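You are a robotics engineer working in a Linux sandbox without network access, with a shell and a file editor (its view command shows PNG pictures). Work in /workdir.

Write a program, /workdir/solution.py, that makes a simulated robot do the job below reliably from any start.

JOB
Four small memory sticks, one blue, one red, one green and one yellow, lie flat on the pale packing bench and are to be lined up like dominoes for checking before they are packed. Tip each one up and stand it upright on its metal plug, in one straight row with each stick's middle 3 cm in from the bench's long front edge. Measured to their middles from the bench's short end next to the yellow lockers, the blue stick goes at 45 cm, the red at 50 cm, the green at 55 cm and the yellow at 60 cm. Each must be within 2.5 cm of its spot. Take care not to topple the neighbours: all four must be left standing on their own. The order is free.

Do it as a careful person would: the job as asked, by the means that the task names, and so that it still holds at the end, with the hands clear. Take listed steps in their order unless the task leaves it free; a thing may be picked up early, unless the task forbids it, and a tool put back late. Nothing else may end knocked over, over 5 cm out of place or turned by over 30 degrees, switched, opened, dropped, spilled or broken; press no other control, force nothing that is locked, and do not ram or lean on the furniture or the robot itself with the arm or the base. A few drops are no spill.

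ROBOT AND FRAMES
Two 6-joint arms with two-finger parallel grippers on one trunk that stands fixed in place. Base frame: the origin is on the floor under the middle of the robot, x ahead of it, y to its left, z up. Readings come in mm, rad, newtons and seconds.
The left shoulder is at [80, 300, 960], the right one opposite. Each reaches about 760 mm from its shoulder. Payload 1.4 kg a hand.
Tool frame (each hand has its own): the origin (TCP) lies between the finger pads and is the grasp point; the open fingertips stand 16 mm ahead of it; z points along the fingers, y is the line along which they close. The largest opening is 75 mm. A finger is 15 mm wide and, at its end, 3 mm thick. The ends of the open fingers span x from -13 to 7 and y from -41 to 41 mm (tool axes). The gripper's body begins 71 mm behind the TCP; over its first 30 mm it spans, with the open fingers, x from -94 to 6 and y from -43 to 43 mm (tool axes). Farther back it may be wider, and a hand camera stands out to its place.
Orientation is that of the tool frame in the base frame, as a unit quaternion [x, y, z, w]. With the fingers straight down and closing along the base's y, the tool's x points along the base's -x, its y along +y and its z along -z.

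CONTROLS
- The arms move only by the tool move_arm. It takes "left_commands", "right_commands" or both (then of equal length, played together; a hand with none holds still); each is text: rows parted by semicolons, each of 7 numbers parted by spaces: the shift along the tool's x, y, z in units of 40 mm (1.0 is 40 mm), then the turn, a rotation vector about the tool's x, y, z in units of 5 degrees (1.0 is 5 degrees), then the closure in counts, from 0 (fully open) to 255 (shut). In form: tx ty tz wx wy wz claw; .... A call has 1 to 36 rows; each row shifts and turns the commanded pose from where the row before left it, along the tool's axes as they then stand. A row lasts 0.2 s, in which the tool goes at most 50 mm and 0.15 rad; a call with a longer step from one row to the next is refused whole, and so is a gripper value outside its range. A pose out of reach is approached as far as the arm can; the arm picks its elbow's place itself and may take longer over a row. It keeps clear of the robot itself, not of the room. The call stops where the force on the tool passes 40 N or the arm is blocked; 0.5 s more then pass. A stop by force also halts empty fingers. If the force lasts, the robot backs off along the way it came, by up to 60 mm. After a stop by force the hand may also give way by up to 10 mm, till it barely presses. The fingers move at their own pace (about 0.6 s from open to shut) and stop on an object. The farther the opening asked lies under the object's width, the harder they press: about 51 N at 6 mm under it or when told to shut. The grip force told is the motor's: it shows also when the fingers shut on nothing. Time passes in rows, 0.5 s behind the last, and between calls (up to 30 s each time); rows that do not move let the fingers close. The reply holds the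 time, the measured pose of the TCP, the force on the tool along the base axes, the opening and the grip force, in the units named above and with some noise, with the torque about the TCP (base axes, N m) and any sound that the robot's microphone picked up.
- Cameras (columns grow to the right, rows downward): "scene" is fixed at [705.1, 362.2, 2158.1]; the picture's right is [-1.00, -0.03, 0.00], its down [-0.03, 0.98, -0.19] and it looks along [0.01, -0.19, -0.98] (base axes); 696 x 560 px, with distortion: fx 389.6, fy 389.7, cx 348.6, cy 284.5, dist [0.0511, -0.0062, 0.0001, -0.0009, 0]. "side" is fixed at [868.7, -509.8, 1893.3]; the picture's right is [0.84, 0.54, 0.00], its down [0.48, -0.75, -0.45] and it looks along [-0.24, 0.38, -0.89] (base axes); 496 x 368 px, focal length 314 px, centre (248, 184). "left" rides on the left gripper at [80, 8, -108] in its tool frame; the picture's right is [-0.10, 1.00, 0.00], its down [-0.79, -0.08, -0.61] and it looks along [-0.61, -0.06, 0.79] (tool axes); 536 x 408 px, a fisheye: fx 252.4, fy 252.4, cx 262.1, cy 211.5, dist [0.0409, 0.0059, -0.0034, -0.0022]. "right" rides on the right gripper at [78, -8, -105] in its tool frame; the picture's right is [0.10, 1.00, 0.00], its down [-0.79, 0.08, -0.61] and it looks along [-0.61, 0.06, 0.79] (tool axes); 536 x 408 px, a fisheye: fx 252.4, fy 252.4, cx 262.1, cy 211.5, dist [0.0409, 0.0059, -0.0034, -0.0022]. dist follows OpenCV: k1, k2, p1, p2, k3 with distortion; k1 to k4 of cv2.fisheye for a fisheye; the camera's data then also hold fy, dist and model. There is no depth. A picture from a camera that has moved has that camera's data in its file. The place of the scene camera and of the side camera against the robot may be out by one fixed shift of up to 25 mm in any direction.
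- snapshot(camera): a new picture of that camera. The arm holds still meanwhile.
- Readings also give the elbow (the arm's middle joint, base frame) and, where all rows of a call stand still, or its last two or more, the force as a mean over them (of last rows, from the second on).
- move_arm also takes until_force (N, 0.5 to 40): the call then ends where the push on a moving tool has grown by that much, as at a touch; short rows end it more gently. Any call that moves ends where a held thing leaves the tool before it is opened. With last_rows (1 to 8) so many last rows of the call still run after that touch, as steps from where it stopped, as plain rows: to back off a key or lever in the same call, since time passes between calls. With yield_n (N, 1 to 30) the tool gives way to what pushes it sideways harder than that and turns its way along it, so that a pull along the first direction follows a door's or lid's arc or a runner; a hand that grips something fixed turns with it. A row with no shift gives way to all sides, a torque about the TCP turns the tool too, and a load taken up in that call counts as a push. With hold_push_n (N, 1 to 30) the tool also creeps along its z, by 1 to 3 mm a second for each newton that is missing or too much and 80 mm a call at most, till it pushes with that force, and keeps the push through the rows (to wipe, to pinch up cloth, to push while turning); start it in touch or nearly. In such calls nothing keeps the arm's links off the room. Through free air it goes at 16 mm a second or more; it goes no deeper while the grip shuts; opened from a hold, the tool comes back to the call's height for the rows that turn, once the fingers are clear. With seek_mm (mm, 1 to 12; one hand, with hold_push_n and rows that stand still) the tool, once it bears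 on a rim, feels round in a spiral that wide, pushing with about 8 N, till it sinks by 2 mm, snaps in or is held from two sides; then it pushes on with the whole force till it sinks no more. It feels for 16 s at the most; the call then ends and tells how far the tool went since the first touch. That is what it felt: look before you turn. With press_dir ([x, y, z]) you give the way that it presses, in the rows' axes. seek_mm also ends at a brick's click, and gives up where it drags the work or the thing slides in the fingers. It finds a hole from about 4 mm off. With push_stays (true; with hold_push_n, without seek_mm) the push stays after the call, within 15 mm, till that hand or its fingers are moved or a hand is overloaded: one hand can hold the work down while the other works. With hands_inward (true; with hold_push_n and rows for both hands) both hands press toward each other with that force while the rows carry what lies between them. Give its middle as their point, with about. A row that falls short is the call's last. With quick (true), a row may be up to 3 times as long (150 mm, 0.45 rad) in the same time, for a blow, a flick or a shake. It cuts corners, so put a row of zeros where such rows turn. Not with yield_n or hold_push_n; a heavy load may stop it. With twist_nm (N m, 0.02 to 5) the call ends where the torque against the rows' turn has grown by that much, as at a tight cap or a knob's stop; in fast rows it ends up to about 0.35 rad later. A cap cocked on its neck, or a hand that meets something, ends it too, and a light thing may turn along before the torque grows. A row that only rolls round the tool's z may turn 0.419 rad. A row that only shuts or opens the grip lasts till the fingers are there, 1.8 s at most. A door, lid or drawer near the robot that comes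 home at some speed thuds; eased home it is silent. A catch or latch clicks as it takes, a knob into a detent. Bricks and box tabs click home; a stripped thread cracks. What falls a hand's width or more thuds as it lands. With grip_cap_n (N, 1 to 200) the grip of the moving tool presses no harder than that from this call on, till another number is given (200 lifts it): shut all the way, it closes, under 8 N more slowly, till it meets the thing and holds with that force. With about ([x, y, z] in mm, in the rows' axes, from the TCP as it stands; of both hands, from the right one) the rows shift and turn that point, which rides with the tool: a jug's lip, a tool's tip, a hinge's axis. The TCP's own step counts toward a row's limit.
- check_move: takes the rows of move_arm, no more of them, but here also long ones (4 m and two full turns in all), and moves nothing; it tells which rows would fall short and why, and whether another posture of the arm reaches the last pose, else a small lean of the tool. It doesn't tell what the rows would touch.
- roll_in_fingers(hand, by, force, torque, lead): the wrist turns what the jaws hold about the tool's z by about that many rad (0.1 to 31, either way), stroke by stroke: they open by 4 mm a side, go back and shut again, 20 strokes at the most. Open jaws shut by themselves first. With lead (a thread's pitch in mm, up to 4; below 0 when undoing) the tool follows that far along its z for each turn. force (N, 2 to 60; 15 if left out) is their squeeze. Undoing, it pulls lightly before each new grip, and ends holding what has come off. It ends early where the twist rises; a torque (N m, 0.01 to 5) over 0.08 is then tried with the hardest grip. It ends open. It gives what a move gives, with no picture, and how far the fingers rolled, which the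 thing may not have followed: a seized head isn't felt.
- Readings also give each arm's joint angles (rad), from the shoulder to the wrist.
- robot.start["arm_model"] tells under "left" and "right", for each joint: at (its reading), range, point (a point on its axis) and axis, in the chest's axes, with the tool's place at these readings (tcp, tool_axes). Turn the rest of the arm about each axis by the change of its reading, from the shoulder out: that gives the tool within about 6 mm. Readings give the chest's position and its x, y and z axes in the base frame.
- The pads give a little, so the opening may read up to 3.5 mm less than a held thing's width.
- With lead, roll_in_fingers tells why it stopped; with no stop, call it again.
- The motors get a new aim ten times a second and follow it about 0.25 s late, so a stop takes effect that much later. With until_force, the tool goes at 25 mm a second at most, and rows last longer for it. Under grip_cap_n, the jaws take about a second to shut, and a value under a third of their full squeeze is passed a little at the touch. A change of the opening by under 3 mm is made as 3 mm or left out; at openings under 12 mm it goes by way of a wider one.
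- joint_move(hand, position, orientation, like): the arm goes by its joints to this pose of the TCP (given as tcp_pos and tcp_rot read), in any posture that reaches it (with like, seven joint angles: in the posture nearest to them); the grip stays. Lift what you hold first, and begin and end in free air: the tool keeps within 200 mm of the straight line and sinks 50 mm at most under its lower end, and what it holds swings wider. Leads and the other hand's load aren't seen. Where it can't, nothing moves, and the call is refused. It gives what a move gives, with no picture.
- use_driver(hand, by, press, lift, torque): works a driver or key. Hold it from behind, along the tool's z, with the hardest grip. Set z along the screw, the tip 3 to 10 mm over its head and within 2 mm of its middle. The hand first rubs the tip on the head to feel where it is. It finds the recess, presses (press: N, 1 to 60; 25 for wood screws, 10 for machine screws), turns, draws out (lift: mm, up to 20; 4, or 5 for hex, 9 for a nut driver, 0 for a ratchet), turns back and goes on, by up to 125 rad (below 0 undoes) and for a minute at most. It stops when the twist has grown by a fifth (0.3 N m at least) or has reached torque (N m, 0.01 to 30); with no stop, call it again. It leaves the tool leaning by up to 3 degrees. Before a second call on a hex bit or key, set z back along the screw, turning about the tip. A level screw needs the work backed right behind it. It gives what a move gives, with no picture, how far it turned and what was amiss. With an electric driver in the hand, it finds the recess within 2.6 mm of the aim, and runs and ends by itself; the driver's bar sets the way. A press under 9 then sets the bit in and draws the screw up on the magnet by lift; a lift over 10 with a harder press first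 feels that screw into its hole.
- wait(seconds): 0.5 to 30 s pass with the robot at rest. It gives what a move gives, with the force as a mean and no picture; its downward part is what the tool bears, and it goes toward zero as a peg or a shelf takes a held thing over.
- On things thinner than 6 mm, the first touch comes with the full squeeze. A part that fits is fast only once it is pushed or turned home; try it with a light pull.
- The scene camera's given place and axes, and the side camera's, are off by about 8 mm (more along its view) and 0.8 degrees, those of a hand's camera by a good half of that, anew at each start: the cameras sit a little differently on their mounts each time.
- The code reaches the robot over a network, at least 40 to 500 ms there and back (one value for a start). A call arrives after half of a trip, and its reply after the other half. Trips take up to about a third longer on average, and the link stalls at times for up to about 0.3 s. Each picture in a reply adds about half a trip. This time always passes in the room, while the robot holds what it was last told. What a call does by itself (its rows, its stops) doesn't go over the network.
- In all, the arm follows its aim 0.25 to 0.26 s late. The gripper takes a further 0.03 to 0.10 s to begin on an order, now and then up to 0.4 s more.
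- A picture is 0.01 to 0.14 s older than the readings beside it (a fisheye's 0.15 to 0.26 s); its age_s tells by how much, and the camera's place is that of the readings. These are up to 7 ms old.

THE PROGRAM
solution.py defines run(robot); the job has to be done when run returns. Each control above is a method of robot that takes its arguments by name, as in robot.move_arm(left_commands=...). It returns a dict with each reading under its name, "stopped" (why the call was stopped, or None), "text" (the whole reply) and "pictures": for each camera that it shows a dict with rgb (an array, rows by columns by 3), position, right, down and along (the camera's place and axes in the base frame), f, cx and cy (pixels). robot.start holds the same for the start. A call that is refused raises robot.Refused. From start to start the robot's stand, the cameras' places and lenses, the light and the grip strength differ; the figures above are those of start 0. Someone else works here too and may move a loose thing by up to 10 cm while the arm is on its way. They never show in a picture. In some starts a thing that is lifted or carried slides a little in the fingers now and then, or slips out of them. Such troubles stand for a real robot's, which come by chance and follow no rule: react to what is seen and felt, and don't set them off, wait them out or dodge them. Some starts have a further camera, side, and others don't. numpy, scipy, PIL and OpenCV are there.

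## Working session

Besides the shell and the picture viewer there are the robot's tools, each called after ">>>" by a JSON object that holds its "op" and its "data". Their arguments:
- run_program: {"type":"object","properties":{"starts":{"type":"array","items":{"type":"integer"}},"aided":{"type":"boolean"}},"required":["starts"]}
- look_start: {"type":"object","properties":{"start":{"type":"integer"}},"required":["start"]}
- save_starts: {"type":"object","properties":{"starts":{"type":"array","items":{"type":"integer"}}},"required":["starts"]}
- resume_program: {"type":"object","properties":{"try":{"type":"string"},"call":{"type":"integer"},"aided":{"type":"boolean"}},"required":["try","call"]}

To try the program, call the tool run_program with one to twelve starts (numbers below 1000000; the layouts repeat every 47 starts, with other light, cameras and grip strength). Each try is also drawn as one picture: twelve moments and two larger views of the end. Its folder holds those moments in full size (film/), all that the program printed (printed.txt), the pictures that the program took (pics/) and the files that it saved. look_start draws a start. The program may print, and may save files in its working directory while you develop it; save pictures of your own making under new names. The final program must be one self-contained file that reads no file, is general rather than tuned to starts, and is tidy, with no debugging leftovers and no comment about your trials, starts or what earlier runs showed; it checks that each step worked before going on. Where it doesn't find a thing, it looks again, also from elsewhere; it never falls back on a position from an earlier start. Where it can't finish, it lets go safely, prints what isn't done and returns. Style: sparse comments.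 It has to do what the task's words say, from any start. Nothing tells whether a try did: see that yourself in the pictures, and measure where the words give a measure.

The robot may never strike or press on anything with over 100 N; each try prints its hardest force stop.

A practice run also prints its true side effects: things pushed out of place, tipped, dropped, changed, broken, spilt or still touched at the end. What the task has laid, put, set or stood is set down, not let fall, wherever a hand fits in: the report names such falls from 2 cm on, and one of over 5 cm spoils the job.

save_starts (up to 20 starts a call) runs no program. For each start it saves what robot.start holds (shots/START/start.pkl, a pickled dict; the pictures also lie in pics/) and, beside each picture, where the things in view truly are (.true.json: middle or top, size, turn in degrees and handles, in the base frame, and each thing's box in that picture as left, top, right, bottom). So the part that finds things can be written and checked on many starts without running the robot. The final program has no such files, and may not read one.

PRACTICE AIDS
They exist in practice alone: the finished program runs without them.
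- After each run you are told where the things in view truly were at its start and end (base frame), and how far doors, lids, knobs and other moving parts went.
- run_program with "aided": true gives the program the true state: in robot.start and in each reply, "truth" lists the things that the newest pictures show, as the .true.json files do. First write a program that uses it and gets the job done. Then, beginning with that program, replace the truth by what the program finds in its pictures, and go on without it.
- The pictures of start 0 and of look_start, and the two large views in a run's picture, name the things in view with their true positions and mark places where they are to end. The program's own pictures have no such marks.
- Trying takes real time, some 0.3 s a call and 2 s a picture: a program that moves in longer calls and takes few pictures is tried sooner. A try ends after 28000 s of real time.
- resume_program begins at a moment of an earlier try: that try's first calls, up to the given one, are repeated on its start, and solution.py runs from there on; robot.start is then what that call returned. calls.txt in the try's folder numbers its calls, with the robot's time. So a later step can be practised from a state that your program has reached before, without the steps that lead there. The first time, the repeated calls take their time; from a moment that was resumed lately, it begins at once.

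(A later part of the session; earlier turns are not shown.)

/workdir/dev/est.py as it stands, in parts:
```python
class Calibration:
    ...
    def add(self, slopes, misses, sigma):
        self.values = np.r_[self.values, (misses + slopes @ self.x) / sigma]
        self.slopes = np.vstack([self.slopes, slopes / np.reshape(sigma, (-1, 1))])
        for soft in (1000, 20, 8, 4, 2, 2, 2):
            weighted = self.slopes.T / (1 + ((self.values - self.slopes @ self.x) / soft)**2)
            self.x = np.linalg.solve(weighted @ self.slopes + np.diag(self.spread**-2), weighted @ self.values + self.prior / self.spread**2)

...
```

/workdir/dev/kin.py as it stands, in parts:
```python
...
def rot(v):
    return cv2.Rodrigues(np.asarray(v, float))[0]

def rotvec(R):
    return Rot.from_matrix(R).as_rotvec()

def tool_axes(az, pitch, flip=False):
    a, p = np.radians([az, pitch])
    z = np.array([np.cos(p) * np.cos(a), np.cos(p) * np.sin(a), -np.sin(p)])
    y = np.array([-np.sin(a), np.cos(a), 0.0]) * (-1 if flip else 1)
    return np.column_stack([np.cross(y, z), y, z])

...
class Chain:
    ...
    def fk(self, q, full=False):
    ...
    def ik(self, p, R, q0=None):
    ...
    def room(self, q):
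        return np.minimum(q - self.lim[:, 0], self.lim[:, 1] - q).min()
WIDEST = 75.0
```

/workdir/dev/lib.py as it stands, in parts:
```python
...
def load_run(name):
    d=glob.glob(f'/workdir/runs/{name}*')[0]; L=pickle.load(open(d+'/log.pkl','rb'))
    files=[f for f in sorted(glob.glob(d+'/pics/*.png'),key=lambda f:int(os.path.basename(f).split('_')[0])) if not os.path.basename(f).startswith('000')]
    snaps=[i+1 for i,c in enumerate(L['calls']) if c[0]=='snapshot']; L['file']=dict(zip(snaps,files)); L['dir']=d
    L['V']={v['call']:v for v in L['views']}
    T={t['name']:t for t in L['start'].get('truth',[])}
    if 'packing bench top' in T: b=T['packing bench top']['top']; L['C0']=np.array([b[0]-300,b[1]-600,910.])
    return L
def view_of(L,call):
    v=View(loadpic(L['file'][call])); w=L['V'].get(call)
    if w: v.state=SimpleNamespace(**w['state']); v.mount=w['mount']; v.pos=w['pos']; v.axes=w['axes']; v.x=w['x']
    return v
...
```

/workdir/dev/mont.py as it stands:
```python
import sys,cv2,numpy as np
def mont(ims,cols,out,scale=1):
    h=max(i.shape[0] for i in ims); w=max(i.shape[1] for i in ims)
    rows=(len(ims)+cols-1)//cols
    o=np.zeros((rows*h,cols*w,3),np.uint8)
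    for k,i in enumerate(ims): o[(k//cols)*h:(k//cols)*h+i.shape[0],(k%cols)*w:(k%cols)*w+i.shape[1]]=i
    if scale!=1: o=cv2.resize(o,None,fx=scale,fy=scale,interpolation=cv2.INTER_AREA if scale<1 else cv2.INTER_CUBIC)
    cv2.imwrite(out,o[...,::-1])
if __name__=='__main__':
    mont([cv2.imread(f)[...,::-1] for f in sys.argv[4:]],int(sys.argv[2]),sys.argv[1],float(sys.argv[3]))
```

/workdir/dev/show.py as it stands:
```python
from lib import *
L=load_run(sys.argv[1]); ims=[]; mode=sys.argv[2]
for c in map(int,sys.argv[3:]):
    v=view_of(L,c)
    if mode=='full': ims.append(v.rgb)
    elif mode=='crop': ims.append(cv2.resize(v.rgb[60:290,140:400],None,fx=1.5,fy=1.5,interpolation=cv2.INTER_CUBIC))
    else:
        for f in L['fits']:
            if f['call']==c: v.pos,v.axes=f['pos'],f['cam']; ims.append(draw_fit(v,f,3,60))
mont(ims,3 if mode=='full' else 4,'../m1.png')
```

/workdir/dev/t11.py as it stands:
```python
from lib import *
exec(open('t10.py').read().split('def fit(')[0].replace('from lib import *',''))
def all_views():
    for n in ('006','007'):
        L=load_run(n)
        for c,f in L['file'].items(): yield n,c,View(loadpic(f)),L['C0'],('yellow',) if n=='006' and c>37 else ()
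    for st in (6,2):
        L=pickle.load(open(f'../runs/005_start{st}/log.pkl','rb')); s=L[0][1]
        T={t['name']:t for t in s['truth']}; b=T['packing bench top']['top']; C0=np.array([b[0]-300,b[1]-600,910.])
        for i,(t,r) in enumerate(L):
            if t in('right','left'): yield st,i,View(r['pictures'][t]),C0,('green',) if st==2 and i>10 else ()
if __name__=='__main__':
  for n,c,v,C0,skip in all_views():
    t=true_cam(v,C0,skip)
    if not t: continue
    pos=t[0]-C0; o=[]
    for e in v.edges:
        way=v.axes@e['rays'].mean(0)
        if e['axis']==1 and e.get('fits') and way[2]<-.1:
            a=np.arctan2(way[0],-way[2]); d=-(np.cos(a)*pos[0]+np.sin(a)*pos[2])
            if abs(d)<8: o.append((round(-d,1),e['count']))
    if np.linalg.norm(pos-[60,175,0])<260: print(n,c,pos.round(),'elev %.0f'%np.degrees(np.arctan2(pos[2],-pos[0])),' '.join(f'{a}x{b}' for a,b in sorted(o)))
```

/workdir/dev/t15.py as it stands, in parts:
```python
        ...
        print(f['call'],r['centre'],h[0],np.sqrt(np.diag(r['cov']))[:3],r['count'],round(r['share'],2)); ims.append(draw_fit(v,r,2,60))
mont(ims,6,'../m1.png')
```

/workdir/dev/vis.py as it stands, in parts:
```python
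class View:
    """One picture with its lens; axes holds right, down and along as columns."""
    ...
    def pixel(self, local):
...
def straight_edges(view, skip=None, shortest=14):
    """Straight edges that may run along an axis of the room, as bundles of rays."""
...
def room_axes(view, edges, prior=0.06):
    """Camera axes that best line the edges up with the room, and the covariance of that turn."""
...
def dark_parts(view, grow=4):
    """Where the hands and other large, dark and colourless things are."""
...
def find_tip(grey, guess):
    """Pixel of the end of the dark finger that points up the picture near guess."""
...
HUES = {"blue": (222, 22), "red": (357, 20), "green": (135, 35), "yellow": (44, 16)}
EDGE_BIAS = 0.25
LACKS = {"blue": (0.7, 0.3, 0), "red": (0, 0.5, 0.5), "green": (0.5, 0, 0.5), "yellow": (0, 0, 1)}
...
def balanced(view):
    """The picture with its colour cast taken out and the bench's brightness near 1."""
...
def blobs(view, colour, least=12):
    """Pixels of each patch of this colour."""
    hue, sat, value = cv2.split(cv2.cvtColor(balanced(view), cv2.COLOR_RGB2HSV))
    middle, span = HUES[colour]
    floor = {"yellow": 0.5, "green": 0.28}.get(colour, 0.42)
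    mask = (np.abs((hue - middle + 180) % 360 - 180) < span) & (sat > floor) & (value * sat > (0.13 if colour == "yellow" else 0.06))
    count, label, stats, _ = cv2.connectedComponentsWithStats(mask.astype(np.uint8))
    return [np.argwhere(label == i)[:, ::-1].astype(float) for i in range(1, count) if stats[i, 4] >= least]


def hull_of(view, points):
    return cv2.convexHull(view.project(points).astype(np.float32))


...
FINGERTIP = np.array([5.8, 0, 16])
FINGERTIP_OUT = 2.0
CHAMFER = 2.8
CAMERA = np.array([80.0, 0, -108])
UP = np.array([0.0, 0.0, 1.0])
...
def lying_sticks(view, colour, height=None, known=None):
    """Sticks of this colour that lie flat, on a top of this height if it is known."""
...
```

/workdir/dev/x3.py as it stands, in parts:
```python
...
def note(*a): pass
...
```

>>> {"op": "run_program", "data": {"starts": [0,1,2], "aided": true}}

```text
start 0: the program ran to its end; ended at 412 s after 322 calls; force stops 0; side effects: none; picture: runs/009_start0/film.png
truly, at the start (base frame, mm): yellow memory stick middle [534.0, -151.0, 914.0], turned 110.0 degrees; packing bench top top [780.0, 200.0, 910.0], turned 90.0 degrees; green memory stick middle [534.0, -201.0, 914.0], turned 110.0 degrees; red memory stick middle [534.0, -251.0, 914.0], turned 110.0 degrees; blue memory stick middle [534.0, -301.0, 914.0], turned 110.0 degrees; marker pen middle [600.0, 450.0, 919.0], turned 90.0 degrees; packing list middle [650.0, 650.0, 910.0], its own corners [[761.0, 585.0, 910.0], [748.0, 733.0, 910.0], [539.0, 715.0, 911.0], [552.0, 567.0, 911.0]], 100% lying open
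truly, at the end (base frame, mm): yellow memory stick middle [534.0, -151.0, 914.0], turned 110.0 degrees; packing bench top top [780.0, 200.0, 910.0], turned 90.0 degrees; green memory stick middle [534.0, -201.0, 914.0], turned 110.0 degrees; red memory stick middle [534.0, -251.0, 914.0], turned 110.0 degrees; blue memory stick middle [534.0, -301.0, 914.0], turned 110.0 degrees; marker pen middle [600.0, 450.0, 919.0], turned 90.0 degrees; tape dispenser middle [900.0, 130.0, 946.0], turned -110.0 degrees
truly, parts that move: kit cabinet axle bearing drawer slides from 0 (shut) to 156 (open) mm: 0 at the start, 0 to 0 on the way, 0 at the end; kit cabinet reducer drawer slides from 0 (shut) to 156 (open) mm: 0 at the start, 0 to 0 on the way, 0 at the end; kit cabinet cap drawer slides from 0 (shut) to 156 (open) mm: 0 at the start, 0 to 0 on the way, 0 at the end

start 1: the program ran to its end; ended at 476 s after 322 calls; force stops 0; side effects: none; picture: runs/009_start1/film.png
truly, at the start (base frame, mm): yellow memory stick middle [584.0, -101.0, 914.0], turned 110.0 degrees; packing bench top top [830.0, 250.0, 910.0], turned 90.0 degrees; green memory stick middle [584.0, -151.0, 914.0], turned 110.0 degrees; red memory stick middle [584.0, -201.0, 914.0], turned 110.0 degrees; blue memory stick middle [584.0, -251.0, 914.0], turned 110.0 degrees; marker pen middle [650.0, 500.0, 919.0], turned 90.0 degrees
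truly, at the end (base frame, mm): yellow memory stick middle [584.0, -101.0, 914.0], turned 110.0 degrees; packing bench top top [830.0, 250.0, 910.0], turned 90.0 degrees; green memory stick middle [584.0, -151.0, 914.0], turned 110.0 degrees; red memory stick middle [584.0, -201.0, 914.0], turned 110.0 degrees; blue memory stick middle [584.0, -251.0, 914.0], turned 110.0 degrees; marker pen middle [650.0, 500.0, 919.0], turned 90.0 degrees

start 2: the program ran to its end; ended at 435 s after 322 calls; force stops 0; side effects: none; picture: runs/009_start2/film.png
truly, at the start (base frame, mm): yellow memory stick middle [534.0, -101.0, 914.0], turned 110.0 degrees; packing bench top top [780.0, 250.0, 910.0], turned 90.0 degrees; green memory stick middle [534.0, -151.0, 914.0], turned 110.0 degrees; red memory stick middle [534.0, -201.0, 914.0], turned 110.0 degrees; blue memory stick middle [534.0, -251.0, 914.0], turned 110.0 degrees; marker pen middle [600.0, 500.0, 919.0], turned 90.0 degrees
truly, at the end (base frame, mm): yellow memory stick middle [534.0, -101.0, 914.0], turned 110.0 degrees; packing bench top top [780.0, 250.0, 910.0], turned 90.0 degrees; green memory stick middle [534.0, -151.0, 914.0], turned 110.0 degrees; red memory stick middle [534.0, -201.0, 914.0], turned 110.0 degrees; blue memory stick middle [534.0, -251.0, 914.0], turned 110.0 degrees; marker pen middle [600.0, 500.0, 919.0], turned 90.0 degrees; tape dispenser middle [900.0, 180.0, 946.0], turned -110.0 degrees
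```

```bash
cd /workdir/dev; cat > t16.py <<'EOF'
import pickle,numpy as np
np.set_printoptions(precision=1,suppress=True,linewidth=170)
import matplotlib; matplotlib.use('Agg'); import matplotlib.pyplot as plt
fig,ax=plt.subplots(3,6,figsize=(18,9))
for s in range(3):
    L=pickle.load(open(f'../runs/009_start{s}/log.pkl','rb'))
    for mode in range(4):
        o=[]
        for it in range(4):
            r=[l for l in L if l[2]==mode and l[1]%4==it]
            e=np.array([np.linalg.norm(l[7]) for l in r]); a=np.array([np.linalg.norm(l[8]) for l in r])
            o.append('%.1f/%.1f (%.2f/%.2f)'%(np.median(e),e.max(),np.median(a),a.max()))
        print(s,mode,'  '.join(o))
    for j in range(6):
        for mode,c in zip(range(4),'rgbk'):
            r=[l for l in L if l[2]==mode]
            ax[s,j].plot([1e3*(l[5]-l[4])[j] for l in r],[1e3*(l[5]-l[6])[j] for l in r],c+'.',ms=3)
        ax[s,j].set_xlim(-80,80); ax[s,j].set_ylim(-30,30); ax[s,j].grid()
plt.tight_layout(); plt.savefig('../m1.png',dpi=80)
EOF
python t16.py
```

```text
Traceback (most recent call last):
  File "/workdir/dev/t16.py", line 3, in <module>
    import matplotlib; matplotlib.use('Agg'); import matplotlib.pyplot as plt
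    ^^^^^^^^^^^^^^^^^
ModuleNotFoundError: No module named 'matplotlib'
```

```bash
cd /workdir/dev; cat > t16.py <<'EOF'
import pickle,numpy as np,cv2,sys
np.set_printoptions(precision=1,suppress=True,linewidth=170)
im=np.full((900,1500,3),255,np.uint8)
for s in range(3):
    L=pickle.load(open(f'../runs/{sys.argv[1]}_start{s}/log.pkl','rb'))
    for mode in range(4):
        o=[]
        for it in range(4):
            r=[l for l in L if l[2]==mode and l[1]%4==it]
            e=np.array([np.linalg.norm(l[7]) for l in r]); a=np.array([np.linalg.norm(l[8]) for l in r])
            o.append('%.1f/%.1f (%.2f/%.2f)'%(np.median(e),e.max(),np.median(a),a.max()))
        print(s,mode,'  '.join(o))
    for j in range(6):
        cx,cy=125+250*j,150+300*s
        for g in range(-2,3): cv2.line(im,(cx-120,cy+50*g),(cx+120,cy+50*g),(200,200,200)); cv2.line(im,(cx+40*g,cy-140),(cx+40*g,cy+140),(200,200,200))
        for l in L:
            cv2.circle(im,(int(cx+np.clip(2e3*(l[5]-l[4])[j],-120,120)),int(cy-5e3*(l[5]-l[6])[j])),1,[(0,0,255),(0,160,0),(255,0,0),(0,0,0)][l[2]],-1)
cv2.imwrite('../m1.png',im)
EOF
python t16.py 009
```

```text
0 0 1.9/3.1 (0.32/0.74)  1.7/3.8 (0.28/0.52)  1.6/2.9 (0.22/0.58)  1.1/2.4 (0.23/0.51)
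0 1 2.0/5.7 (0.26/0.82)  1.7/4.0 (0.31/0.65)  1.3/3.1 (0.21/0.62)  1.2/3.0 (0.24/0.53)
0 2 2.1/5.7 (0.37/0.73)  1.4/5.1 (0.21/0.61)  1.2/4.1 (0.23/0.51)  1.0/2.8 (0.19/0.29)
0 3 1.7/4.9 (0.23/0.64)  1.7/3.0 (0.32/0.60)  2.1/4.5 (0.41/0.84)  1.5/4.7 (0.35/1.09)
1 0 2.2/5.5 (0.35/0.96)  1.3/3.7 (0.26/0.91)  1.1/2.8 (0.19/0.82)  0.9/2.8 (0.17/0.40)
1 1 1.6/3.7 (0.35/0.60)  1.2/4.0 (0.25/0.59)  1.1/2.2 (0.19/0.50)  0.9/2.3 (0.16/0.50)
1 2 2.3/5.4 (0.34/0.96)  1.6/5.3 (0.25/0.55)  1.3/5.2 (0.20/0.55)  1.1/5.1 (0.21/0.55)
1 3 2.0/4.7 (0.24/0.70)  2.1/6.0 (0.40/0.90)  1.8/5.1 (0.36/0.99)  1.5/4.9 (0.33/0.84)
2 0 2.1/3.8 (0.33/0.68)  1.7/2.8 (0.34/0.62)  1.3/2.6 (0.20/0.54)  1.1/2.3 (0.20/0.33)
2 1 1.7/4.0 (0.34/0.63)  1.5/2.6 (0.27/0.47)  1.1/2.1 (0.21/0.40)  1.0/1.7 (0.21/0.38)
2 2 2.0/4.9 (0.31/0.85)  1.8/3.8 (0.25/0.53)  1.5/3.2 (0.23/0.58)  0.9/2.3 (0.16/0.38)
2 3 1.9/4.0 (0.35/0.58)  1.6/3.3 (0.36/0.56)  1.7/5.8 (0.41/0.87)  1.4/3.2 (0.35/0.62)
```

View /workdir/m1.png

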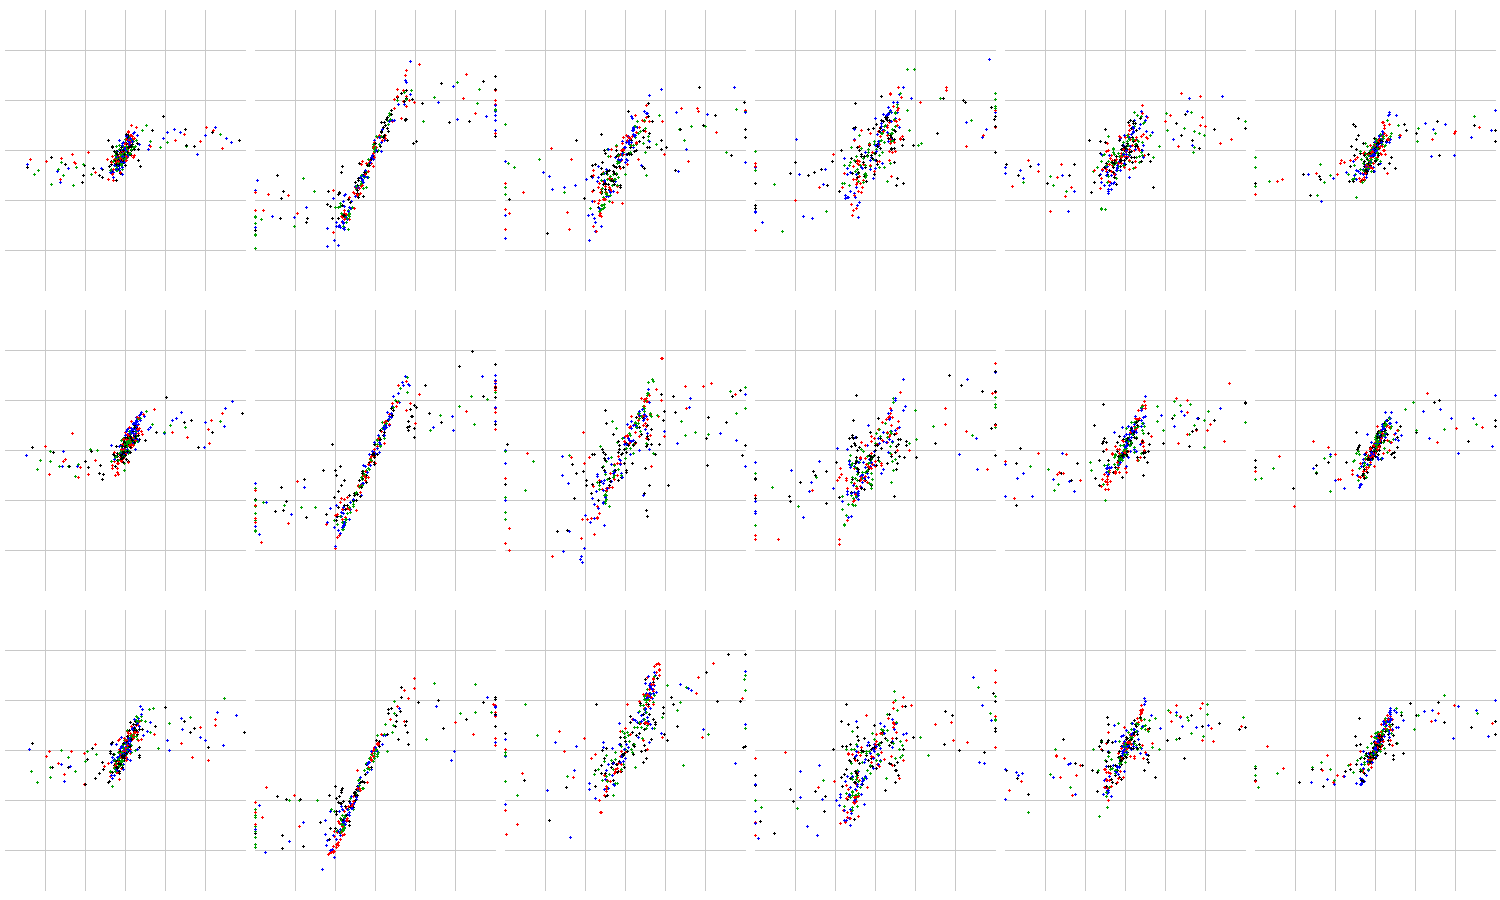

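```bash
cd /workdir/dev; python show.py 008 full 105 108 117 24 58 70; python - <<'EOF'
from lib import *
L=load_run('008')
for h in ('left','right'): print(h, np.array(L['start']['arm_model'][h]['range'])[J].T)
c=Chain(L['start'],'left')
for n,kw,r in L['calls'][::12]:
    if 'left_tcp_pos' in r:
        q=np.array(r['left_joint angles'])[J]; p,R=c.fk(q); print(p-r['left_tcp_pos'], np.degrees(rotvec(R@Rot.from_quat(r['left_tcp_rot']).as_matrix().T)))
print(L['calls'][95][2]['text'])
EOF
```

```text
left [[-2.58 -1.54  0.03 -1.54  0.03 -2.06]
 [ 3.02  2.06  3.05  1.54  3.11  2.06]]
right [[-2.58 -1.54  0.03 -1.54  0.03 -2.06]
 [ 3.02  2.06  3.05  1.54  3.11  2.06]]
[ 0.19  0.03 -0.27] [0.07 0.01 0.  ]
[-0.14 -0.18 -0.18] [ 0.02  0.03 -0.04]
[-0.16  0.38 -0.37] [ 0.15  0.04 -0.  ]
[-0.15 -0.22  0.06] [-0.06  0.03 -0.07]
[ 0.15 -0.2   0.62] [-0.01 -0.05  0.08]
[ 0.16  0.47 -0.26] [0.11 0.02 0.09]
time_s: 105.0
left_tcp_pos: [508.7, 189.2, 960.7]
left_tcp_rot: [-0.029, 0.9, 0.018, 0.436]
left_force: [0.3, -0.1, 2.5]
left_wrist_torque: [0.05, 0.1, 0.02]
left_gripper_width: 8.1
left_grip_force: 50.5
left_joint angles: [0.332, 0.183, 0.0, 1.922, 0.176, 1.885, 0.251]
left_elbow: [124.2, 278.0, 1220.0]
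right_tcp_pos: [540.0, -64.4, 977.0]
right_tcp_rot: [-0.535, 0.713, 0.283, 0.354]
right_force: [-2.5, -0.8, 0.3]
right_wrist_torque: [-0.04, 0.03, -0.03]
right_gripper_width: 42.0
right_grip_force: 0.0
right_joint angles: [0.279, 0.644, 0.0, 1.166, 0.726, 0.801, -0.756]
right_elbow: [231.2, -250.9, 1171.2]
left joints allow a turn about the tool's z of: [2.269, -1.745]
chest position: [0.1, 0.0, 960.0]
chest axes: [[1.0, 0.0, 0.0], [0.0, 1.0, 0.0], [0.0, 0.0, 1.0]]
```

View /workdir/m1.png

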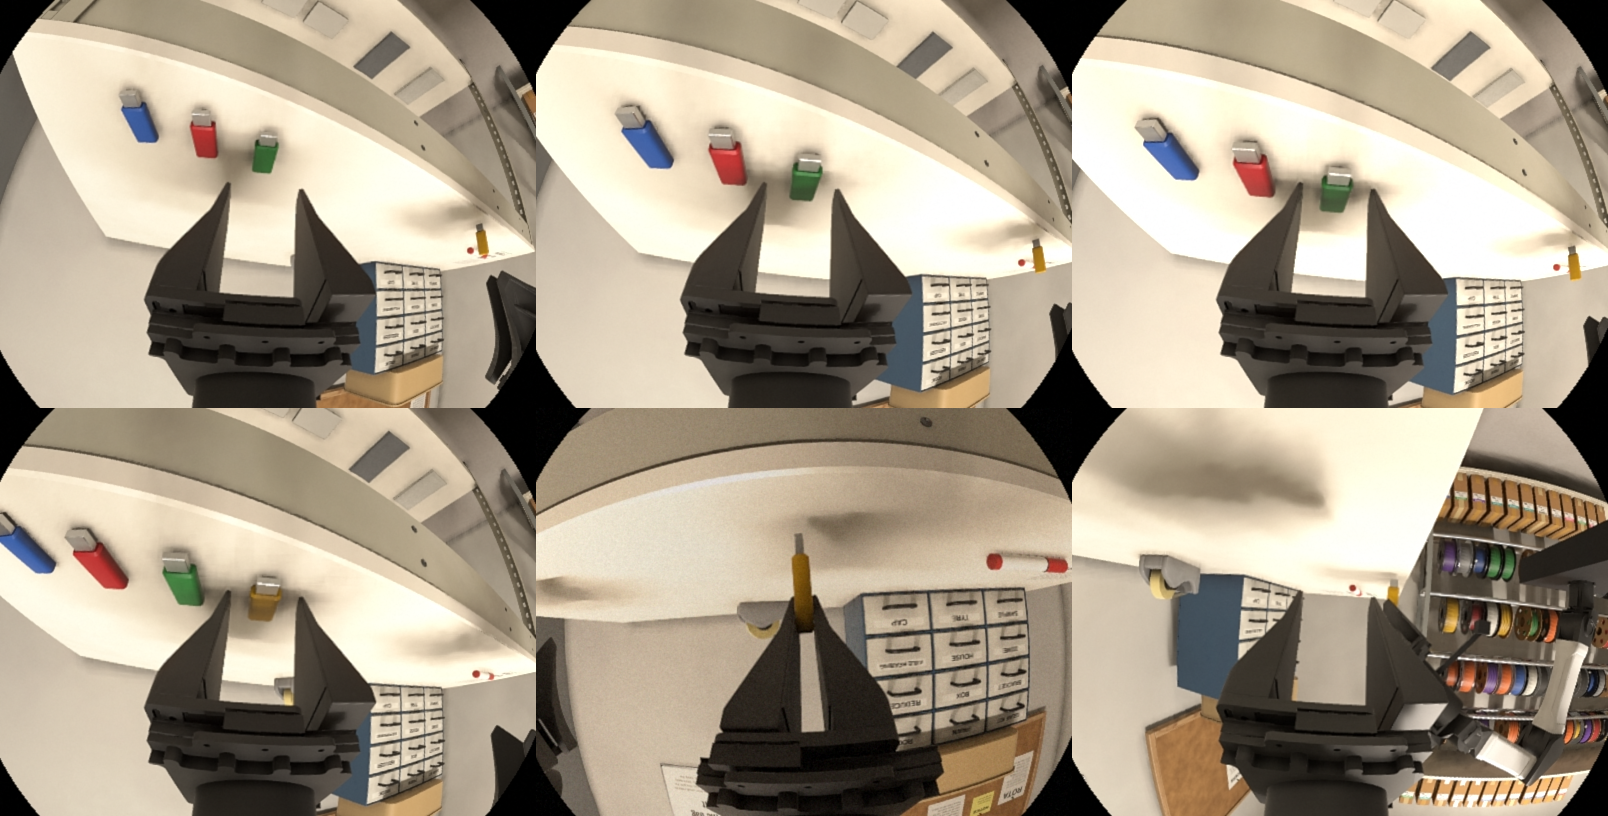

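```bash
cd /workdir/dev; python - <<'EOF'
from lib import *
L=load_run('008')
for c in (105,108,117):
    v=view_of(L,c); b=max(blobs(v,'green'),key=len); x,y=b.mean(0).round().astype(int)
    hsv=cv2.cvtColor(balanced(v),cv2.COLOR_RGB2HSV)
    print(c,len(b),x,y)
    for dy in range(-18,20,4): print(v.rgb[y+dy,x], hsv[y+dy,x])
EOF
```

```text
105 539 264 158
[137 130 113] [155.45   0.03   0.53]
[123 125 103] [138.23   0.1    0.5 ]
[ 67 111  62] [130.61   0.44   0.44]
[56 98 50] [127.14   0.48   0.4 ]
[55 98 49] [126.78   0.48   0.4 ]
[54 97 49] [127.59   0.48   0.4 ]
[56 99 50] [126.77   0.48   0.41]
[ 58 102  52] [127.09   0.48   0.42]
[ 81 105  64] [118.63   0.27   0.46]
[202 185 160] [36.26  0.02  0.77]
108 672 268 182
[150 145 124] [157.12   0.05   0.57]
[140 138 117] [153.21   0.07   0.55]
[ 84 125  76] [131.82   0.38   0.49]
[ 64 107  56] [127.96   0.45   0.43]
[60 98 53] [127.8    0.44   0.39]
[61 95 53] [126.67   0.41   0.37]
[58 81 48] [124.07   0.34   0.32]
[58 76 47] [121.64   0.3    0.3 ]
[61 80 50] [123.06   0.3    0.32]
[102 105  77] [102.3    0.14   0.43]
117 374 263 190
[188 175 155] [212.89   0.05   0.73]
[165 158 140] [201.3    0.07   0.67]
[152 147 126] [164.23   0.05   0.57]
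[105 116  89] [139.24   0.17   0.46]
[ 92 129  84] [135.9    0.35   0.49]
[69 98 58] [126.81   0.36   0.38]
[70 96 59] [127.     0.33   0.37]
[70 86 57] [124.85   0.26   0.34]
[73 87 59] [122.73   0.23   0.34]
[76 93 62] [124.52   0.25   0.36]
```

```bash
cd /workdir/dev; cat > r6.py <<'EOF'
from lib import *
L=load_run('008'); cr=Chain(L['start'],'right'); cl=Chain(L['start'],'left')
def ok(c,p,az,pitch):
    q,m=c.ik(np.array(p,float),tool_axes(az,pitch)); return c.room(q) if m<1 else -1
for name,C in (('A',(480,-400,910)),('B',(530,-350,910)),('C',(480,-350,910))):
    print(name)
    for y in (320,370,420,470):
        print(' view y',y,[(az,p) for az in (55,65,75,85) for p in (30,35,45) if ok(cr,np.add(C,(20,y,120)),az,p)>.12])
    for x,y in ((160,100),(160,250),(130,320),(130,30),(60,0),(60,350),(90,350),(90,450),(30,600)):
        o=[]
        for c in (cr,cl):
          for p in (42,46,54):
            a=[az for az in range(-120,121,5) if ok(c,np.add(C,(x-10,y,15)),az,p)>.1]; o.append((a[0],a[-1]) if a else None)
        print(' pick',x,y,o)
EOF
python r6.py
```

```text
A
 view y 320 [(55, 30), (55, 35), (55, 45), (65, 30), (65, 35), (65, 45), (75, 30), (75, 35), (75, 45), (85, 30), (85, 35), (85, 45)]
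 view y 370 [(55, 30), (55, 35), (55, 45), (65, 30), (65, 35), (65, 45), (75, 30), (75, 35), (75, 45), (85, 30), (85, 35), (85, 45)]
 view y 420 [(55, 30), (55, 35), (55, 45), (65, 30), (65, 35), (65, 45), (75, 30), (75, 35), (75, 45), (85, 30), (85, 35)]
 view y 470 [(55, 30), (55, 35), (55, 45), (65, 30), (65, 35), (65, 45), (75, 30), (75, 35), (85, 30), (85, 35)]
 pick 160 100 [(-60, 60), (-55, 55), (-45, 45), None, None, None]
 pick 160 250 [(-35, 65), (-30, 60), (-15, 45), None, None, None]
 pick 130 320 [(-30, 75), (-25, 70), (-10, 55), None, None, None]
 pick 130 30 [(-75, 60), (-70, 55), (-65, 50), None, None, None]
 pick 60 0 [(-90, 65), (-90, 65), (-90, 65), None, None, None]
 pick 60 350 [(-40, 95), (-40, 95), (-35, 90), (-90, 15), (-85, 10), (-70, -5)]
 pick 90 350 [(-35, 90), (-35, 85), (-25, 75), (-80, 10), (-70, 0), None]
 pick 90 450 [(-10, 80), (0, 70), None, (-90, 35), (-85, 35), (-75, 25)]
 pick 30 600 [None, None, None, (-95, 70), (-95, 70), (-95, 70)]
B
 view y 320 [(55, 30), (55, 35), (55, 45), (65, 30), (65, 35), (65, 45), (75, 30), (75, 35), (85, 30)]
 view y 370 [(55, 30), (55, 35), (55, 45), (65, 30), (65, 35), (75, 30), (75, 35)]
 view y 420 [(55, 30), (55, 35), (65, 30), (65, 35), (75, 30)]
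 view y 470 [(55, 30), (65, 30)]
 pick 160 100 [(-35, 40), (-25, 35), None, None, None, None]
 pick 160 250 [(0, 35), None, None, None, None, None]
 pick 130 320 [(5, 45), None, None, None, None, None]
 pick 130 30 [(-55, 50), (-50, 45), (-30, 25), None, None, None]
 pick 60 0 [(-75, 65), (-75, 65), (-75, 60), None, None, None]
 pick 60 350 [(-15, 75), (-10, 70), (15, 45), (-75, 15), (-70, 10), (-45, -15)]
 pick 90 350 [(-5, 65), (5, 55), None, (-65, 5), (-55, -5), None]
 pick 90 450 [None, None, None, (-75, 35), (-70, 30), (-55, 15)]
 pick 30 600 [None, None, None, (-80, 70), (-80, 70), (-80, 70)]
C
 view y 320 [(55, 30), (55, 35), (55, 45), (65, 30), (65, 35), (65, 45), (75, 30), (75, 35), (75, 45), (85, 30), (85, 35), (85, 45)]
 view y 370 [(55, 30), (55, 35), (55, 45), (65, 30), (65, 35), (65, 45), (75, 30), (75, 35), (75, 45), (85, 30), (85, 35)]
 view y 420 [(55, 30), (55, 35), (55, 45), (65, 30), (65, 35), (65, 45), (75, 30), (75, 35), (85, 30), (85, 35)]
 view y 470 [(55, 30), (55, 35), (65, 30), (65, 35), (75, 30), (75, 35), (85, 30)]
 pick 160 100 [(-55, 65), (-50, 60), (-35, 45), None, None, None]
 pick 160 250 [(-25, 65), (-20, 60), (10, 30), None, None, None]
 pick 130 320 [(-20, 70), (-15, 65), (15, 40), (-60, 0), (-50, -15), None]
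 pick 130 30 [(-70, 65), (-70, 65), (-65, 60), None, None, None]
 pick 60 0 [(-85, 70), (-85, 75), (-85, 75), None, None, None]
 pick 60 350 [(-30, 95), (-25, 90), (-20, 85), (-95, 30), (-90, 25), (-85, 20)]
 pick 90 350 [(-25, 85), (-20, 80), (-5, 65), (-85, 25), (-80, 20), (-65, 5)]
 pick 90 450 [(15, 65), (30, 45), None, (-90, 45), (-90, 45), (-85, 40)]
 pick 30 600 [None, None, None, (-90, 75), (-90, 75), (-90, 80)]
```

```bash
cd /workdir/dev; cp -r /workdir/dev /workdir/dev_v1
cat > est.py <<'EOF'


class Calibration:
    """Turns an arm's readings into poses in the bench's frame: x in from the front edge, y along from the lockers' end,
    z up from the top. Unknowns: six joint offsets, the camera's shift and turn on its mount, and the arm's place."""

    def __init__(self):
        self.spread = np.array([0.035] * 6 + [5.0] * 3 + [0.008] * 3 + [3000.0] * 3)
        self.prior, self.x = np.zeros((2, 15))
        self.facts = []

    def start_from(self, other):
        self.prior[12:] = self.x[12:] = other.x[12:]
        self.spread[12:] = 25

    def add(self, view, kind, slopes, misses, sigma):
        """Take in a measurement. It replaces those of its kind from like postures, which share its faults."""
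        self.facts = [fact for fact in self.facts if fact[0] != kind or np.abs(fact[1] - view.state.q).max() > 0.15]
        self.facts.append((kind, view.state.q, np.column_stack([slopes, misses + slopes @ self.x]) / np.reshape(sigma, (-1, 1))))
        rows = np.vstack([fact[2] for fact in self.facts])
        slopes, values = rows[:, :-1], rows[:, -1]
        for soft in (1000, 20, 8, 4, 2, 2, 2):
            weighted = slopes.T / (1 + ((values - slopes @ self.x) / soft)**2)
            self.x = np.linalg.solve(weighted @ slopes + np.diag(self.spread**-2), weighted @ values + self.prior / self.spread**2)
        self.place(view)

    @staticmethod
    def slopes_at(state):
        """How the hand's camera shifts and turns with each unknown."""
        shift, turn = np.zeros((2, 3, 15))
        shift[:, :6] = np.cross(state.joint_axes, state.p + state.R @ CAMERA - state.joint_points).T
        turn[:, :6] = state.joint_axes.T
        shift[:, 6:9] = turn[:, 9:12] = state.R
        shift[:, 12:] = np.eye(3)
        return shift, turn

    def tool(self, state):
        return (state.p + self.x[:6] @ np.cross(state.joint_axes, state.p - state.joint_points) + self.x[12:],
                rot(self.x[:6] @ state.joint_axes) @ state.R)

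    def place(self, view):
        view.pos, view.axes = ride(self.tool(view.state), (view.mount[0] + self.x[6:9], rot(self.x[9:12]) @ view.mount[1]))

    def use_room(self, view):
        self.place(view)
        view.edges = straight_edges(view, dark_parts(view))
        if len(view.edges) >= 6:
            axes, cov = room_axes(view, view.edges)
            variance, ways = np.linalg.eigh(cov)
            self.add(view, "room", ways.T @ self.slopes_at(view.state)[1], ways.T @ rotvec(axes @ view.axes.T), np.sqrt(variance + 0.003**2))

    def use_fingertips(self, view):
        grey = view.rgb.astype(np.float32).mean(2)
        tips = FINGERTIP + np.outer([-1, 1], [0, view.state.width / 2 + FINGERTIP_OUT, 0])

        def pixels(mount):
            return view.pixel((tips - view.mount[0] - mount[:3]) @ rot(mount[3:]) @ view.mount[1]).ravel()

        seen = [find_tip(grey, guess) for guess in pixels(self.x[6:12]).reshape(2, 2)]
        if any(s is None for s in seen):
            return False
        for sigma in (3.0, 0.4):
            mount, slopes = self.x[6:12], np.zeros((4, 15))
            slopes[:, 6:12] = np.column_stack([(pixels(mount + h) - pixels(mount)) / 1e-4 for h in np.eye(6) * 1e-4])
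            self.add(view, "tips", slopes, np.ravel(seen) - pixels(mount), sigma)
        return True

    def use_point(self, view, kind, local, ways, distances, sigma):
        """A point seen at local, in the camera's axes, truly lies this far from the bench's corner along each way."""
        (shift, turn), offset, ways = self.slopes_at(view.state), view.axes @ local, np.atleast_2d(ways)
        self.add(view, kind, ways @ (shift + np.cross(turn.T, offset).T), distances - ways @ (view.pos + offset), sigma)

    def use_rim(self, view, across, low, high):
        """Find the bench top's front (across=0) or end (across=1): the innermost long edge between low and high."""
        found = []
        for edge in view.edges:
            way = view.axes @ edge["rays"].mean(0)
            if edge["axis"] == 1 - across and edge.get("fits") and way[2] < -0.1:
                point = view.pos - way * view.pos[2] / way[2]
                if low < point[across] < high and np.linalg.norm(point - view.pos) < 600:
                    found.append((np.arctan2(way[across], -way[2]), edge["count"]))
        if not found:
            return False
        angles, counts = np.array(found).T
        apart = np.abs(angles - angles[:, None])
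        lengths = (apart < 0.006) @ counts
        if lengths.max() < 40:
            return False
        inner = np.where(lengths >= 40, angles, -np.inf).argmax()
        distance = view.pos[2] / np.cos(angles[inner])
        same = apart[np.where(apart[inner] * distance < 1.5 * CHAMFER, lengths, 0).argmax()] < 0.006
        angle = np.average(angles[same], weights=counts[same])
        normal = np.cos(angle) * np.eye(3)[across] + np.sin(angle) * UP
        sight = np.sin(angle) * np.eye(3)[across] - np.cos(angle) * UP
        self.use_point(view, ("rim", across), distance * sight @ view.axes, normal,
                       CHAMFER * (normal[1] if across else -normal[2]), 0.7 + 0.003 * distance)
        return True
EOF
cat > arm.py <<'EOF'


class Trouble(Exception):
    pass


def between(a, b, step=28.0, turn=0.1):
    """Poses from a to b, starting and ending gently."""
    shift, spin = b[0] - a[0], rotvec(b[1] @ a[1].T)
    count = max(3, int(np.ceil(np.pi / 2 * max(np.linalg.norm(shift) / step, np.linalg.norm(spin) / turn))))
    return [(a[0] + s * shift, rot(s * spin) @ a[1]) for s in (1 - np.cos(np.pi * np.arange(1, count + 1) / count)) / 2]


def angle_between(a, b):
    return np.linalg.norm(rotvec(a @ b.T))


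def ride(pose, local):
    return pose[0] + pose[1] @ local[0], pose[1] @ local[1]


def within(pose, thing):
    return pose[1].T @ (thing[0] - pose[0]), pose[1].T @ thing[1]


def holder(thing, local):
    R = thing[1] @ local[1].T
    return thing[0] - R @ local[0], R


def backed(pose, by):
    return pose[0] - by * pose[1][:, 2], pose[1]


def raised(pose, by):
    return pose[0] + by * UP, pose[1]


DRAG = np.array([3, 12, 6, 5, 5, 4]) * 1e-3


class Arm:
    """One arm, driven by true poses of its tool."""

    def __init__(self, robot, name):
        self.robot, self.name, self.calibration = robot, name, Calibration()
        self.chain = Chain(robot.start, name)
        self.read(robot.start)
        self.aim = self.state.p, self.state.R
        self.drag = np.array([-DRAG, DRAG])
        self.opening, self.mount = WIDEST, None
        self.colour = self.held = None

    def state_at(self, q):
        p, R, points, axes = self.chain.fk(q, True)
        return SimpleNamespace(name=self.name, q=q, p=p, R=R, joint_points=points, joint_axes=axes)

    def read(self, reply):
        p, R = np.array(reply[self.name + "_tcp_pos"], float), Rot.from_quat(reply[self.name + "_tcp_rot"]).as_matrix()
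        self.state = self.state_at(self.chain.ik(p, R, np.array(reply[self.name + "_joint angles"])[J])[0])
        self.state.p, self.state.R, self.state.width = p, R, reply[self.name + "_gripper_width"]
        self.state.force = np.array(reply[self.name + "_force"])  #D

    @property
    def pose(self):
        return self.calibration.tool(self.state)

    def reading_for(self, pose):
        """The reading that goes with this true pose, and the room left to the joints' limits (below 0: out of reach)."""
        q, reading = self.chain.at, (pose[0] - self.calibration.x[12:], pose[1])
        for _ in range(3):
            q, miss = self.chain.ik(*reading, q)
            if miss > 60:
                break
            state = self.state_at(q)
            p, R = self.calibration.tool(state)
            reading = pose[0] + state.p - p, state.R @ R.T @ pose[1]
        return reading, self.chain.room(q) if miss < 1 else -miss / 100

    def reaches(self, *poses):
        return all(self.reading_for(pose)[1] > 0.08 for pose in poses)

    def send(self, aims):
        rows = []
        for p, R in aims:
            parts = int(1 + max(np.linalg.norm(p - self.aim[0]) / 45, angle_between(R, self.aim[1]) / 0.14))
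            shift, spin = (p - self.aim[0]) / parts, rotvec(self.aim[1].T @ R) / parts
            for _ in range(parts):
                rows.append(np.r_[self.aim[1].T @ shift / 40, np.degrees(spin) / 5])
                self.aim = self.aim[0] + shift, self.aim[1] @ rot(spin)
        claw = round(255 * (1 - self.opening / WIDEST))
        for first in range(0, len(rows), 36):
            text = ";".join(" ".join(f"{v:.5f}" for v in row) + f" {claw}" for row in rows[first:first + 36])
            reply = self.robot.move_arm(**{self.name + "_commands": text})
            self.read(reply)
            if reply["stopped"] or "out of reach" in reply["text"]:
                self.aim = self.state.p, self.state.R
                raise Trouble(f"the {self.name} arm was held up ({reply['stopped'] or 'out of reach'})")

    def follow(self, readings, step):
        """Pass through these readings, with each joint's aim as far ahead as friction holds it back."""
        start = q = self.state.q
        lead, aims = self.drag.mean(0), []
        for a, b in zip([(self.state.p, self.state.R)] + readings, readings):
            for reading in between(a, b, step):
                last, q = q, self.chain.ik(*reading, q)[0]
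                lead = np.clip(lead + (q - last) * DRAG / 0.003, *self.drag)
                aims.append(self.chain.fk(q + lead))
        self.send(aims)
        if np.abs(q - start).max() > 0.15:
            short = q - self.state.q
            plain = np.clip(short, -0.012, 0.012)
            self.drag += short - plain + 0.2 * plain * (self.drag == lead)
            self.drag.sort(0)

    def go(self, *poses, close=None, step=28.0):
        """Pass through these true poses; with close, try a few times more to meet the last within so many mm."""
        readings = [self.reading_for(pose)[0] for pose in poses]
        goal = readings[-1]
        self.follow(readings, step)
        _ = -1  #D
        for _ in range(3 if close else 0):
            if np.linalg.norm(goal[0] - self.state.p) < close and angle_between(goal[1], self.state.R) < close / 150:
                break
            self.follow([goal], step)
        note(f"   {self.name} go", self.pose[0], "miss", self.state.p - goal[0], np.degrees(rotvec(self.state.R @ goal[1].T)), "tries", _)  #D

    def grip(self, opening):
        self.opening = opening
        self.send([self.aim] * 2)
        return self.state.width

    def snapshot(self):
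        """A picture taken while the arm stands still."""
        usual = self.mount
        for attempt in range(5):
            if attempt or self.mount is None:
                self.read(self.robot.wait(seconds=1.5 if self.mount is None else 0.5))
            view = View(self.robot.snapshot(camera=self.name)["pictures"][self.name])
            mount = within((self.state.p, self.state.R), (view.pos, view.axes))
            if usual is None or np.linalg.norm(mount[0] - usual[0]) < 0.7:
                break
            note("   moving", mount[0] - usual[0])  #D
            usual = mount if attempt else usual
        self.mount = mount
        view.state, view.mount = self.state, mount
        return view
EOF
python - <<'EOF'
import re
s=open('/workdir/dev/vis.py').read()
old=s[s.index("    floor = {\"yellow\""):s.index("def hull_of")]
new='''    strength = np.minimum(sat / PALEST[colour], value * sat / (0.13 if colour == "yellow" else 0.06))
    strength[np.abs((hue - middle + 180) % 360 - 180) > span] = 0
    count, label, stats, _ = cv2.connectedComponentsWithStats((strength > 0.7).astype(np.uint8))
    vivid = np.bincount(label[strength > 1], minlength=count)
    return [np.argwhere(label == i)[:, ::-1].astype(float) for i in range(1, count) if stats[i, 4] >= least and vivid[i] > 0.2 * stats[i, 4]]


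'''
s=s.replace(old,new).replace('EDGE_BIAS = 0.25','PALEST = {"blue": 0.42, "red": 0.42, "green": 0.27, "yellow": 0.55}\nEDGE_BIAS = 0.25')
open('/workdir/dev/vis.py','w').write(s)
EOF
cat t12.py
```

```text
from t11 import *
rows=[]
for n,c,v,C0,skip in all_views():
    v.edges=straight_edges(v,dark_parts(v)); v.axes,C=room_axes(v,v.edges); o=[]
    for k,col in enumerate(HUES):
        for f in lying_sticks(v,col,910):
            r=np.linalg.norm(f['centre']-v.pos); yaw=np.degrees(np.arctan2(f['axes'][1,0],f['axes'][0,0]))%360
            rows.append((n,c,col,round(r),round(yaw),sorted(f['all'])[::-1],(f['centre']-C0).round(),round(f['share'],2),round(f['badness'],3)))
pickle.dump(rows,open('rows.pkl','wb'))
good=[r for r in rows if abs(r[4]-200)<10]
print(len(rows),len(good)); m=np.array([r[5][0]-r[5][-1] for r in good]); print(np.percentile(m,[0,2,10,50]),np.percentile([r[5][0] for r in good],[0,2,10,50]),np.percentile([r[7] for r in good],[0,2,10,50]),np.percentile([r[8] for r in good],[50,90,98,100]))
for r in rows:
    if abs(r[4]-200)>=10 or r[5][0]-r[5][-1]<.25: print(*r)
```

```bash
cd /workdir/dev; python t12.py; python - <<'EOF'
from lib import *
L=load_run('008')
for c in (105,108,117):
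    v=view_of(L,c); print(c,[len(b) for b in blobs(v,'green')],[(f['centre'],f['share'],f['badness'],f['all']) for f in lying_sticks(v,'green',0)])
EOF
```

```text
236 233
[0.   0.08 0.17 0.49] [0.08 0.11 0.2  0.38] [0.76 0.86 0.94 1.  ] [0.02 0.03 0.05 0.08]
006 5 red 323 200 [0.28, 0.09] [ 77. 154.  -1.] 1.0 0.019
006 5 green 323 200 [0.23, 0.13] [ 73. 203.   2.] 0.96 0.02
007 5 green 324 200 [0.23, 0.13] [ 73. 202.   2.] 0.96 0.022
007 18 yellow 214 200 [0.26, 0.02] [ 75. 258.  -1.] 1.0 0.01
6 8 yellow 241 200 [0.09, -0.12] [ 66. 249.   4.] 0.98 0.02
6 10 red 286 200 [0.31, 0.11] [ 68. 145.  -1.] 1.0 0.021
6 10 green 282 200 [0.22, 0.08] [ 67. 195.  -0.] 1.0 0.028
6 14 blue 478 201 [0.28, 0.1] [58. 97. -1.] 1.0 0.041
6 14 red 438 199 [0.28, 0.11] [ 59. 145.  -2.] 0.98 0.024
6 15 blue 440 199 [0.25, 0.08] [59. 95. -1.] 1.0 0.038
6 17 blue 405 199 [0.3, 0.06] [58. 96. -0.] 1.0 0.032
6 23 blue 486 200 [0.23, 0.06] [66. 95.  0.] 1.0 0.037
6 23 red 439 199 [0.25, 0.01] [ 65. 148.   1.] 1.0 0.035
6 24 blue 561 199 [0.15, 0.09] [68. 90.  0.] 1.0 0.045
6 24 red 515 200 [0.2, 0.09] [ 68. 143.   0.] 1.0 0.027
6 27 red 514 11 [0.12, 0.12] [ 64. 142.   1.] 0.77 0.034
6 27 green 461 197 [0.18, 0.04] [ 62. 199.   2.] 0.81 0.037
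6 29 blue 523 197 [0.2, 0.18] [68. 85.  3.] 1.0 0.051
6 29 red 474 197 [0.27, 0.17] [ 66. 141.   4.] 0.86 0.029
2 7 green 231 200 [0.26, 0.06] [ 60. 201.   1.] 1.0 0.016
2 10 red 279 200 [0.34, 0.19] [ 63. 153.   2.] 1.0 0.019
2 10 green 274 200 [0.25, 0.17] [ 60. 203.   3.] 0.96 0.023
2 12 green 222 201 [0.12, 0.05] [113. 225.   3.] 0.9 0.016
2 14 blue 479 199 [0.25, 0.17] [61. 93.  6.] 1.0 0.036
2 14 red 438 200 [0.28, 0.13] [ 62. 142.   5.] 1.0 0.019
2 15 blue 442 199 [0.3, 0.13] [61. 91.  6.] 1.0 0.028
2 16 green 167 201 [0.12, -0.03] [128. 232.   3.] 1.0 0.057
2 17 blue 409 199 [0.23, 0.13] [61. 91.  6.] 1.0 0.031
2 18 green 165 202 [0.15, 0.02] [127. 233.   3.] 0.99 0.048
2 19 blue 373 197 [0.33, 0.13] [61. 91.  6.] 1.0 0.031
2 20 green 166 201 [0.15, 0.02] [128. 232.   3.] 1.0 0.049
2 24 blue 539 200 [0.15, 0.07] [60. 95.  1.] 1.0 0.038
2 27 blue 552 21 [0.2, 0.18] [62. 90.  2.] 1.0 0.046
2 27 red 502 196 [0.23] [ 60. 144.   2.] 1.0 0.023
2 29 blue 506 197 [0.25, 0.15] [61. 95.  2.] 1.0 0.033
2 29 green 424 200 [0.28, 0.08] [126. 229.   4.] 1.0 0.027
2 31 yellow 304 22 [0.11, 0.0] [ 50. 260.   9.] 0.88 0.035
105 [600] [(array([ 60.98, 200.64,   3.08]), 0.8375, np.float64(0.022131221484062005), [0.22, 0.16])]
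108 [803] [(array([ 60.64, 203.4 ,   4.77]), 1.0, np.float64(0.016106558158138915), [0.21, 0.6])]
117 [734] [(array([ 61.07, 202.27,   4.38]), 0.948051948051948, np.float64(0.026593674032344666), [0.0, 0.53])]
```

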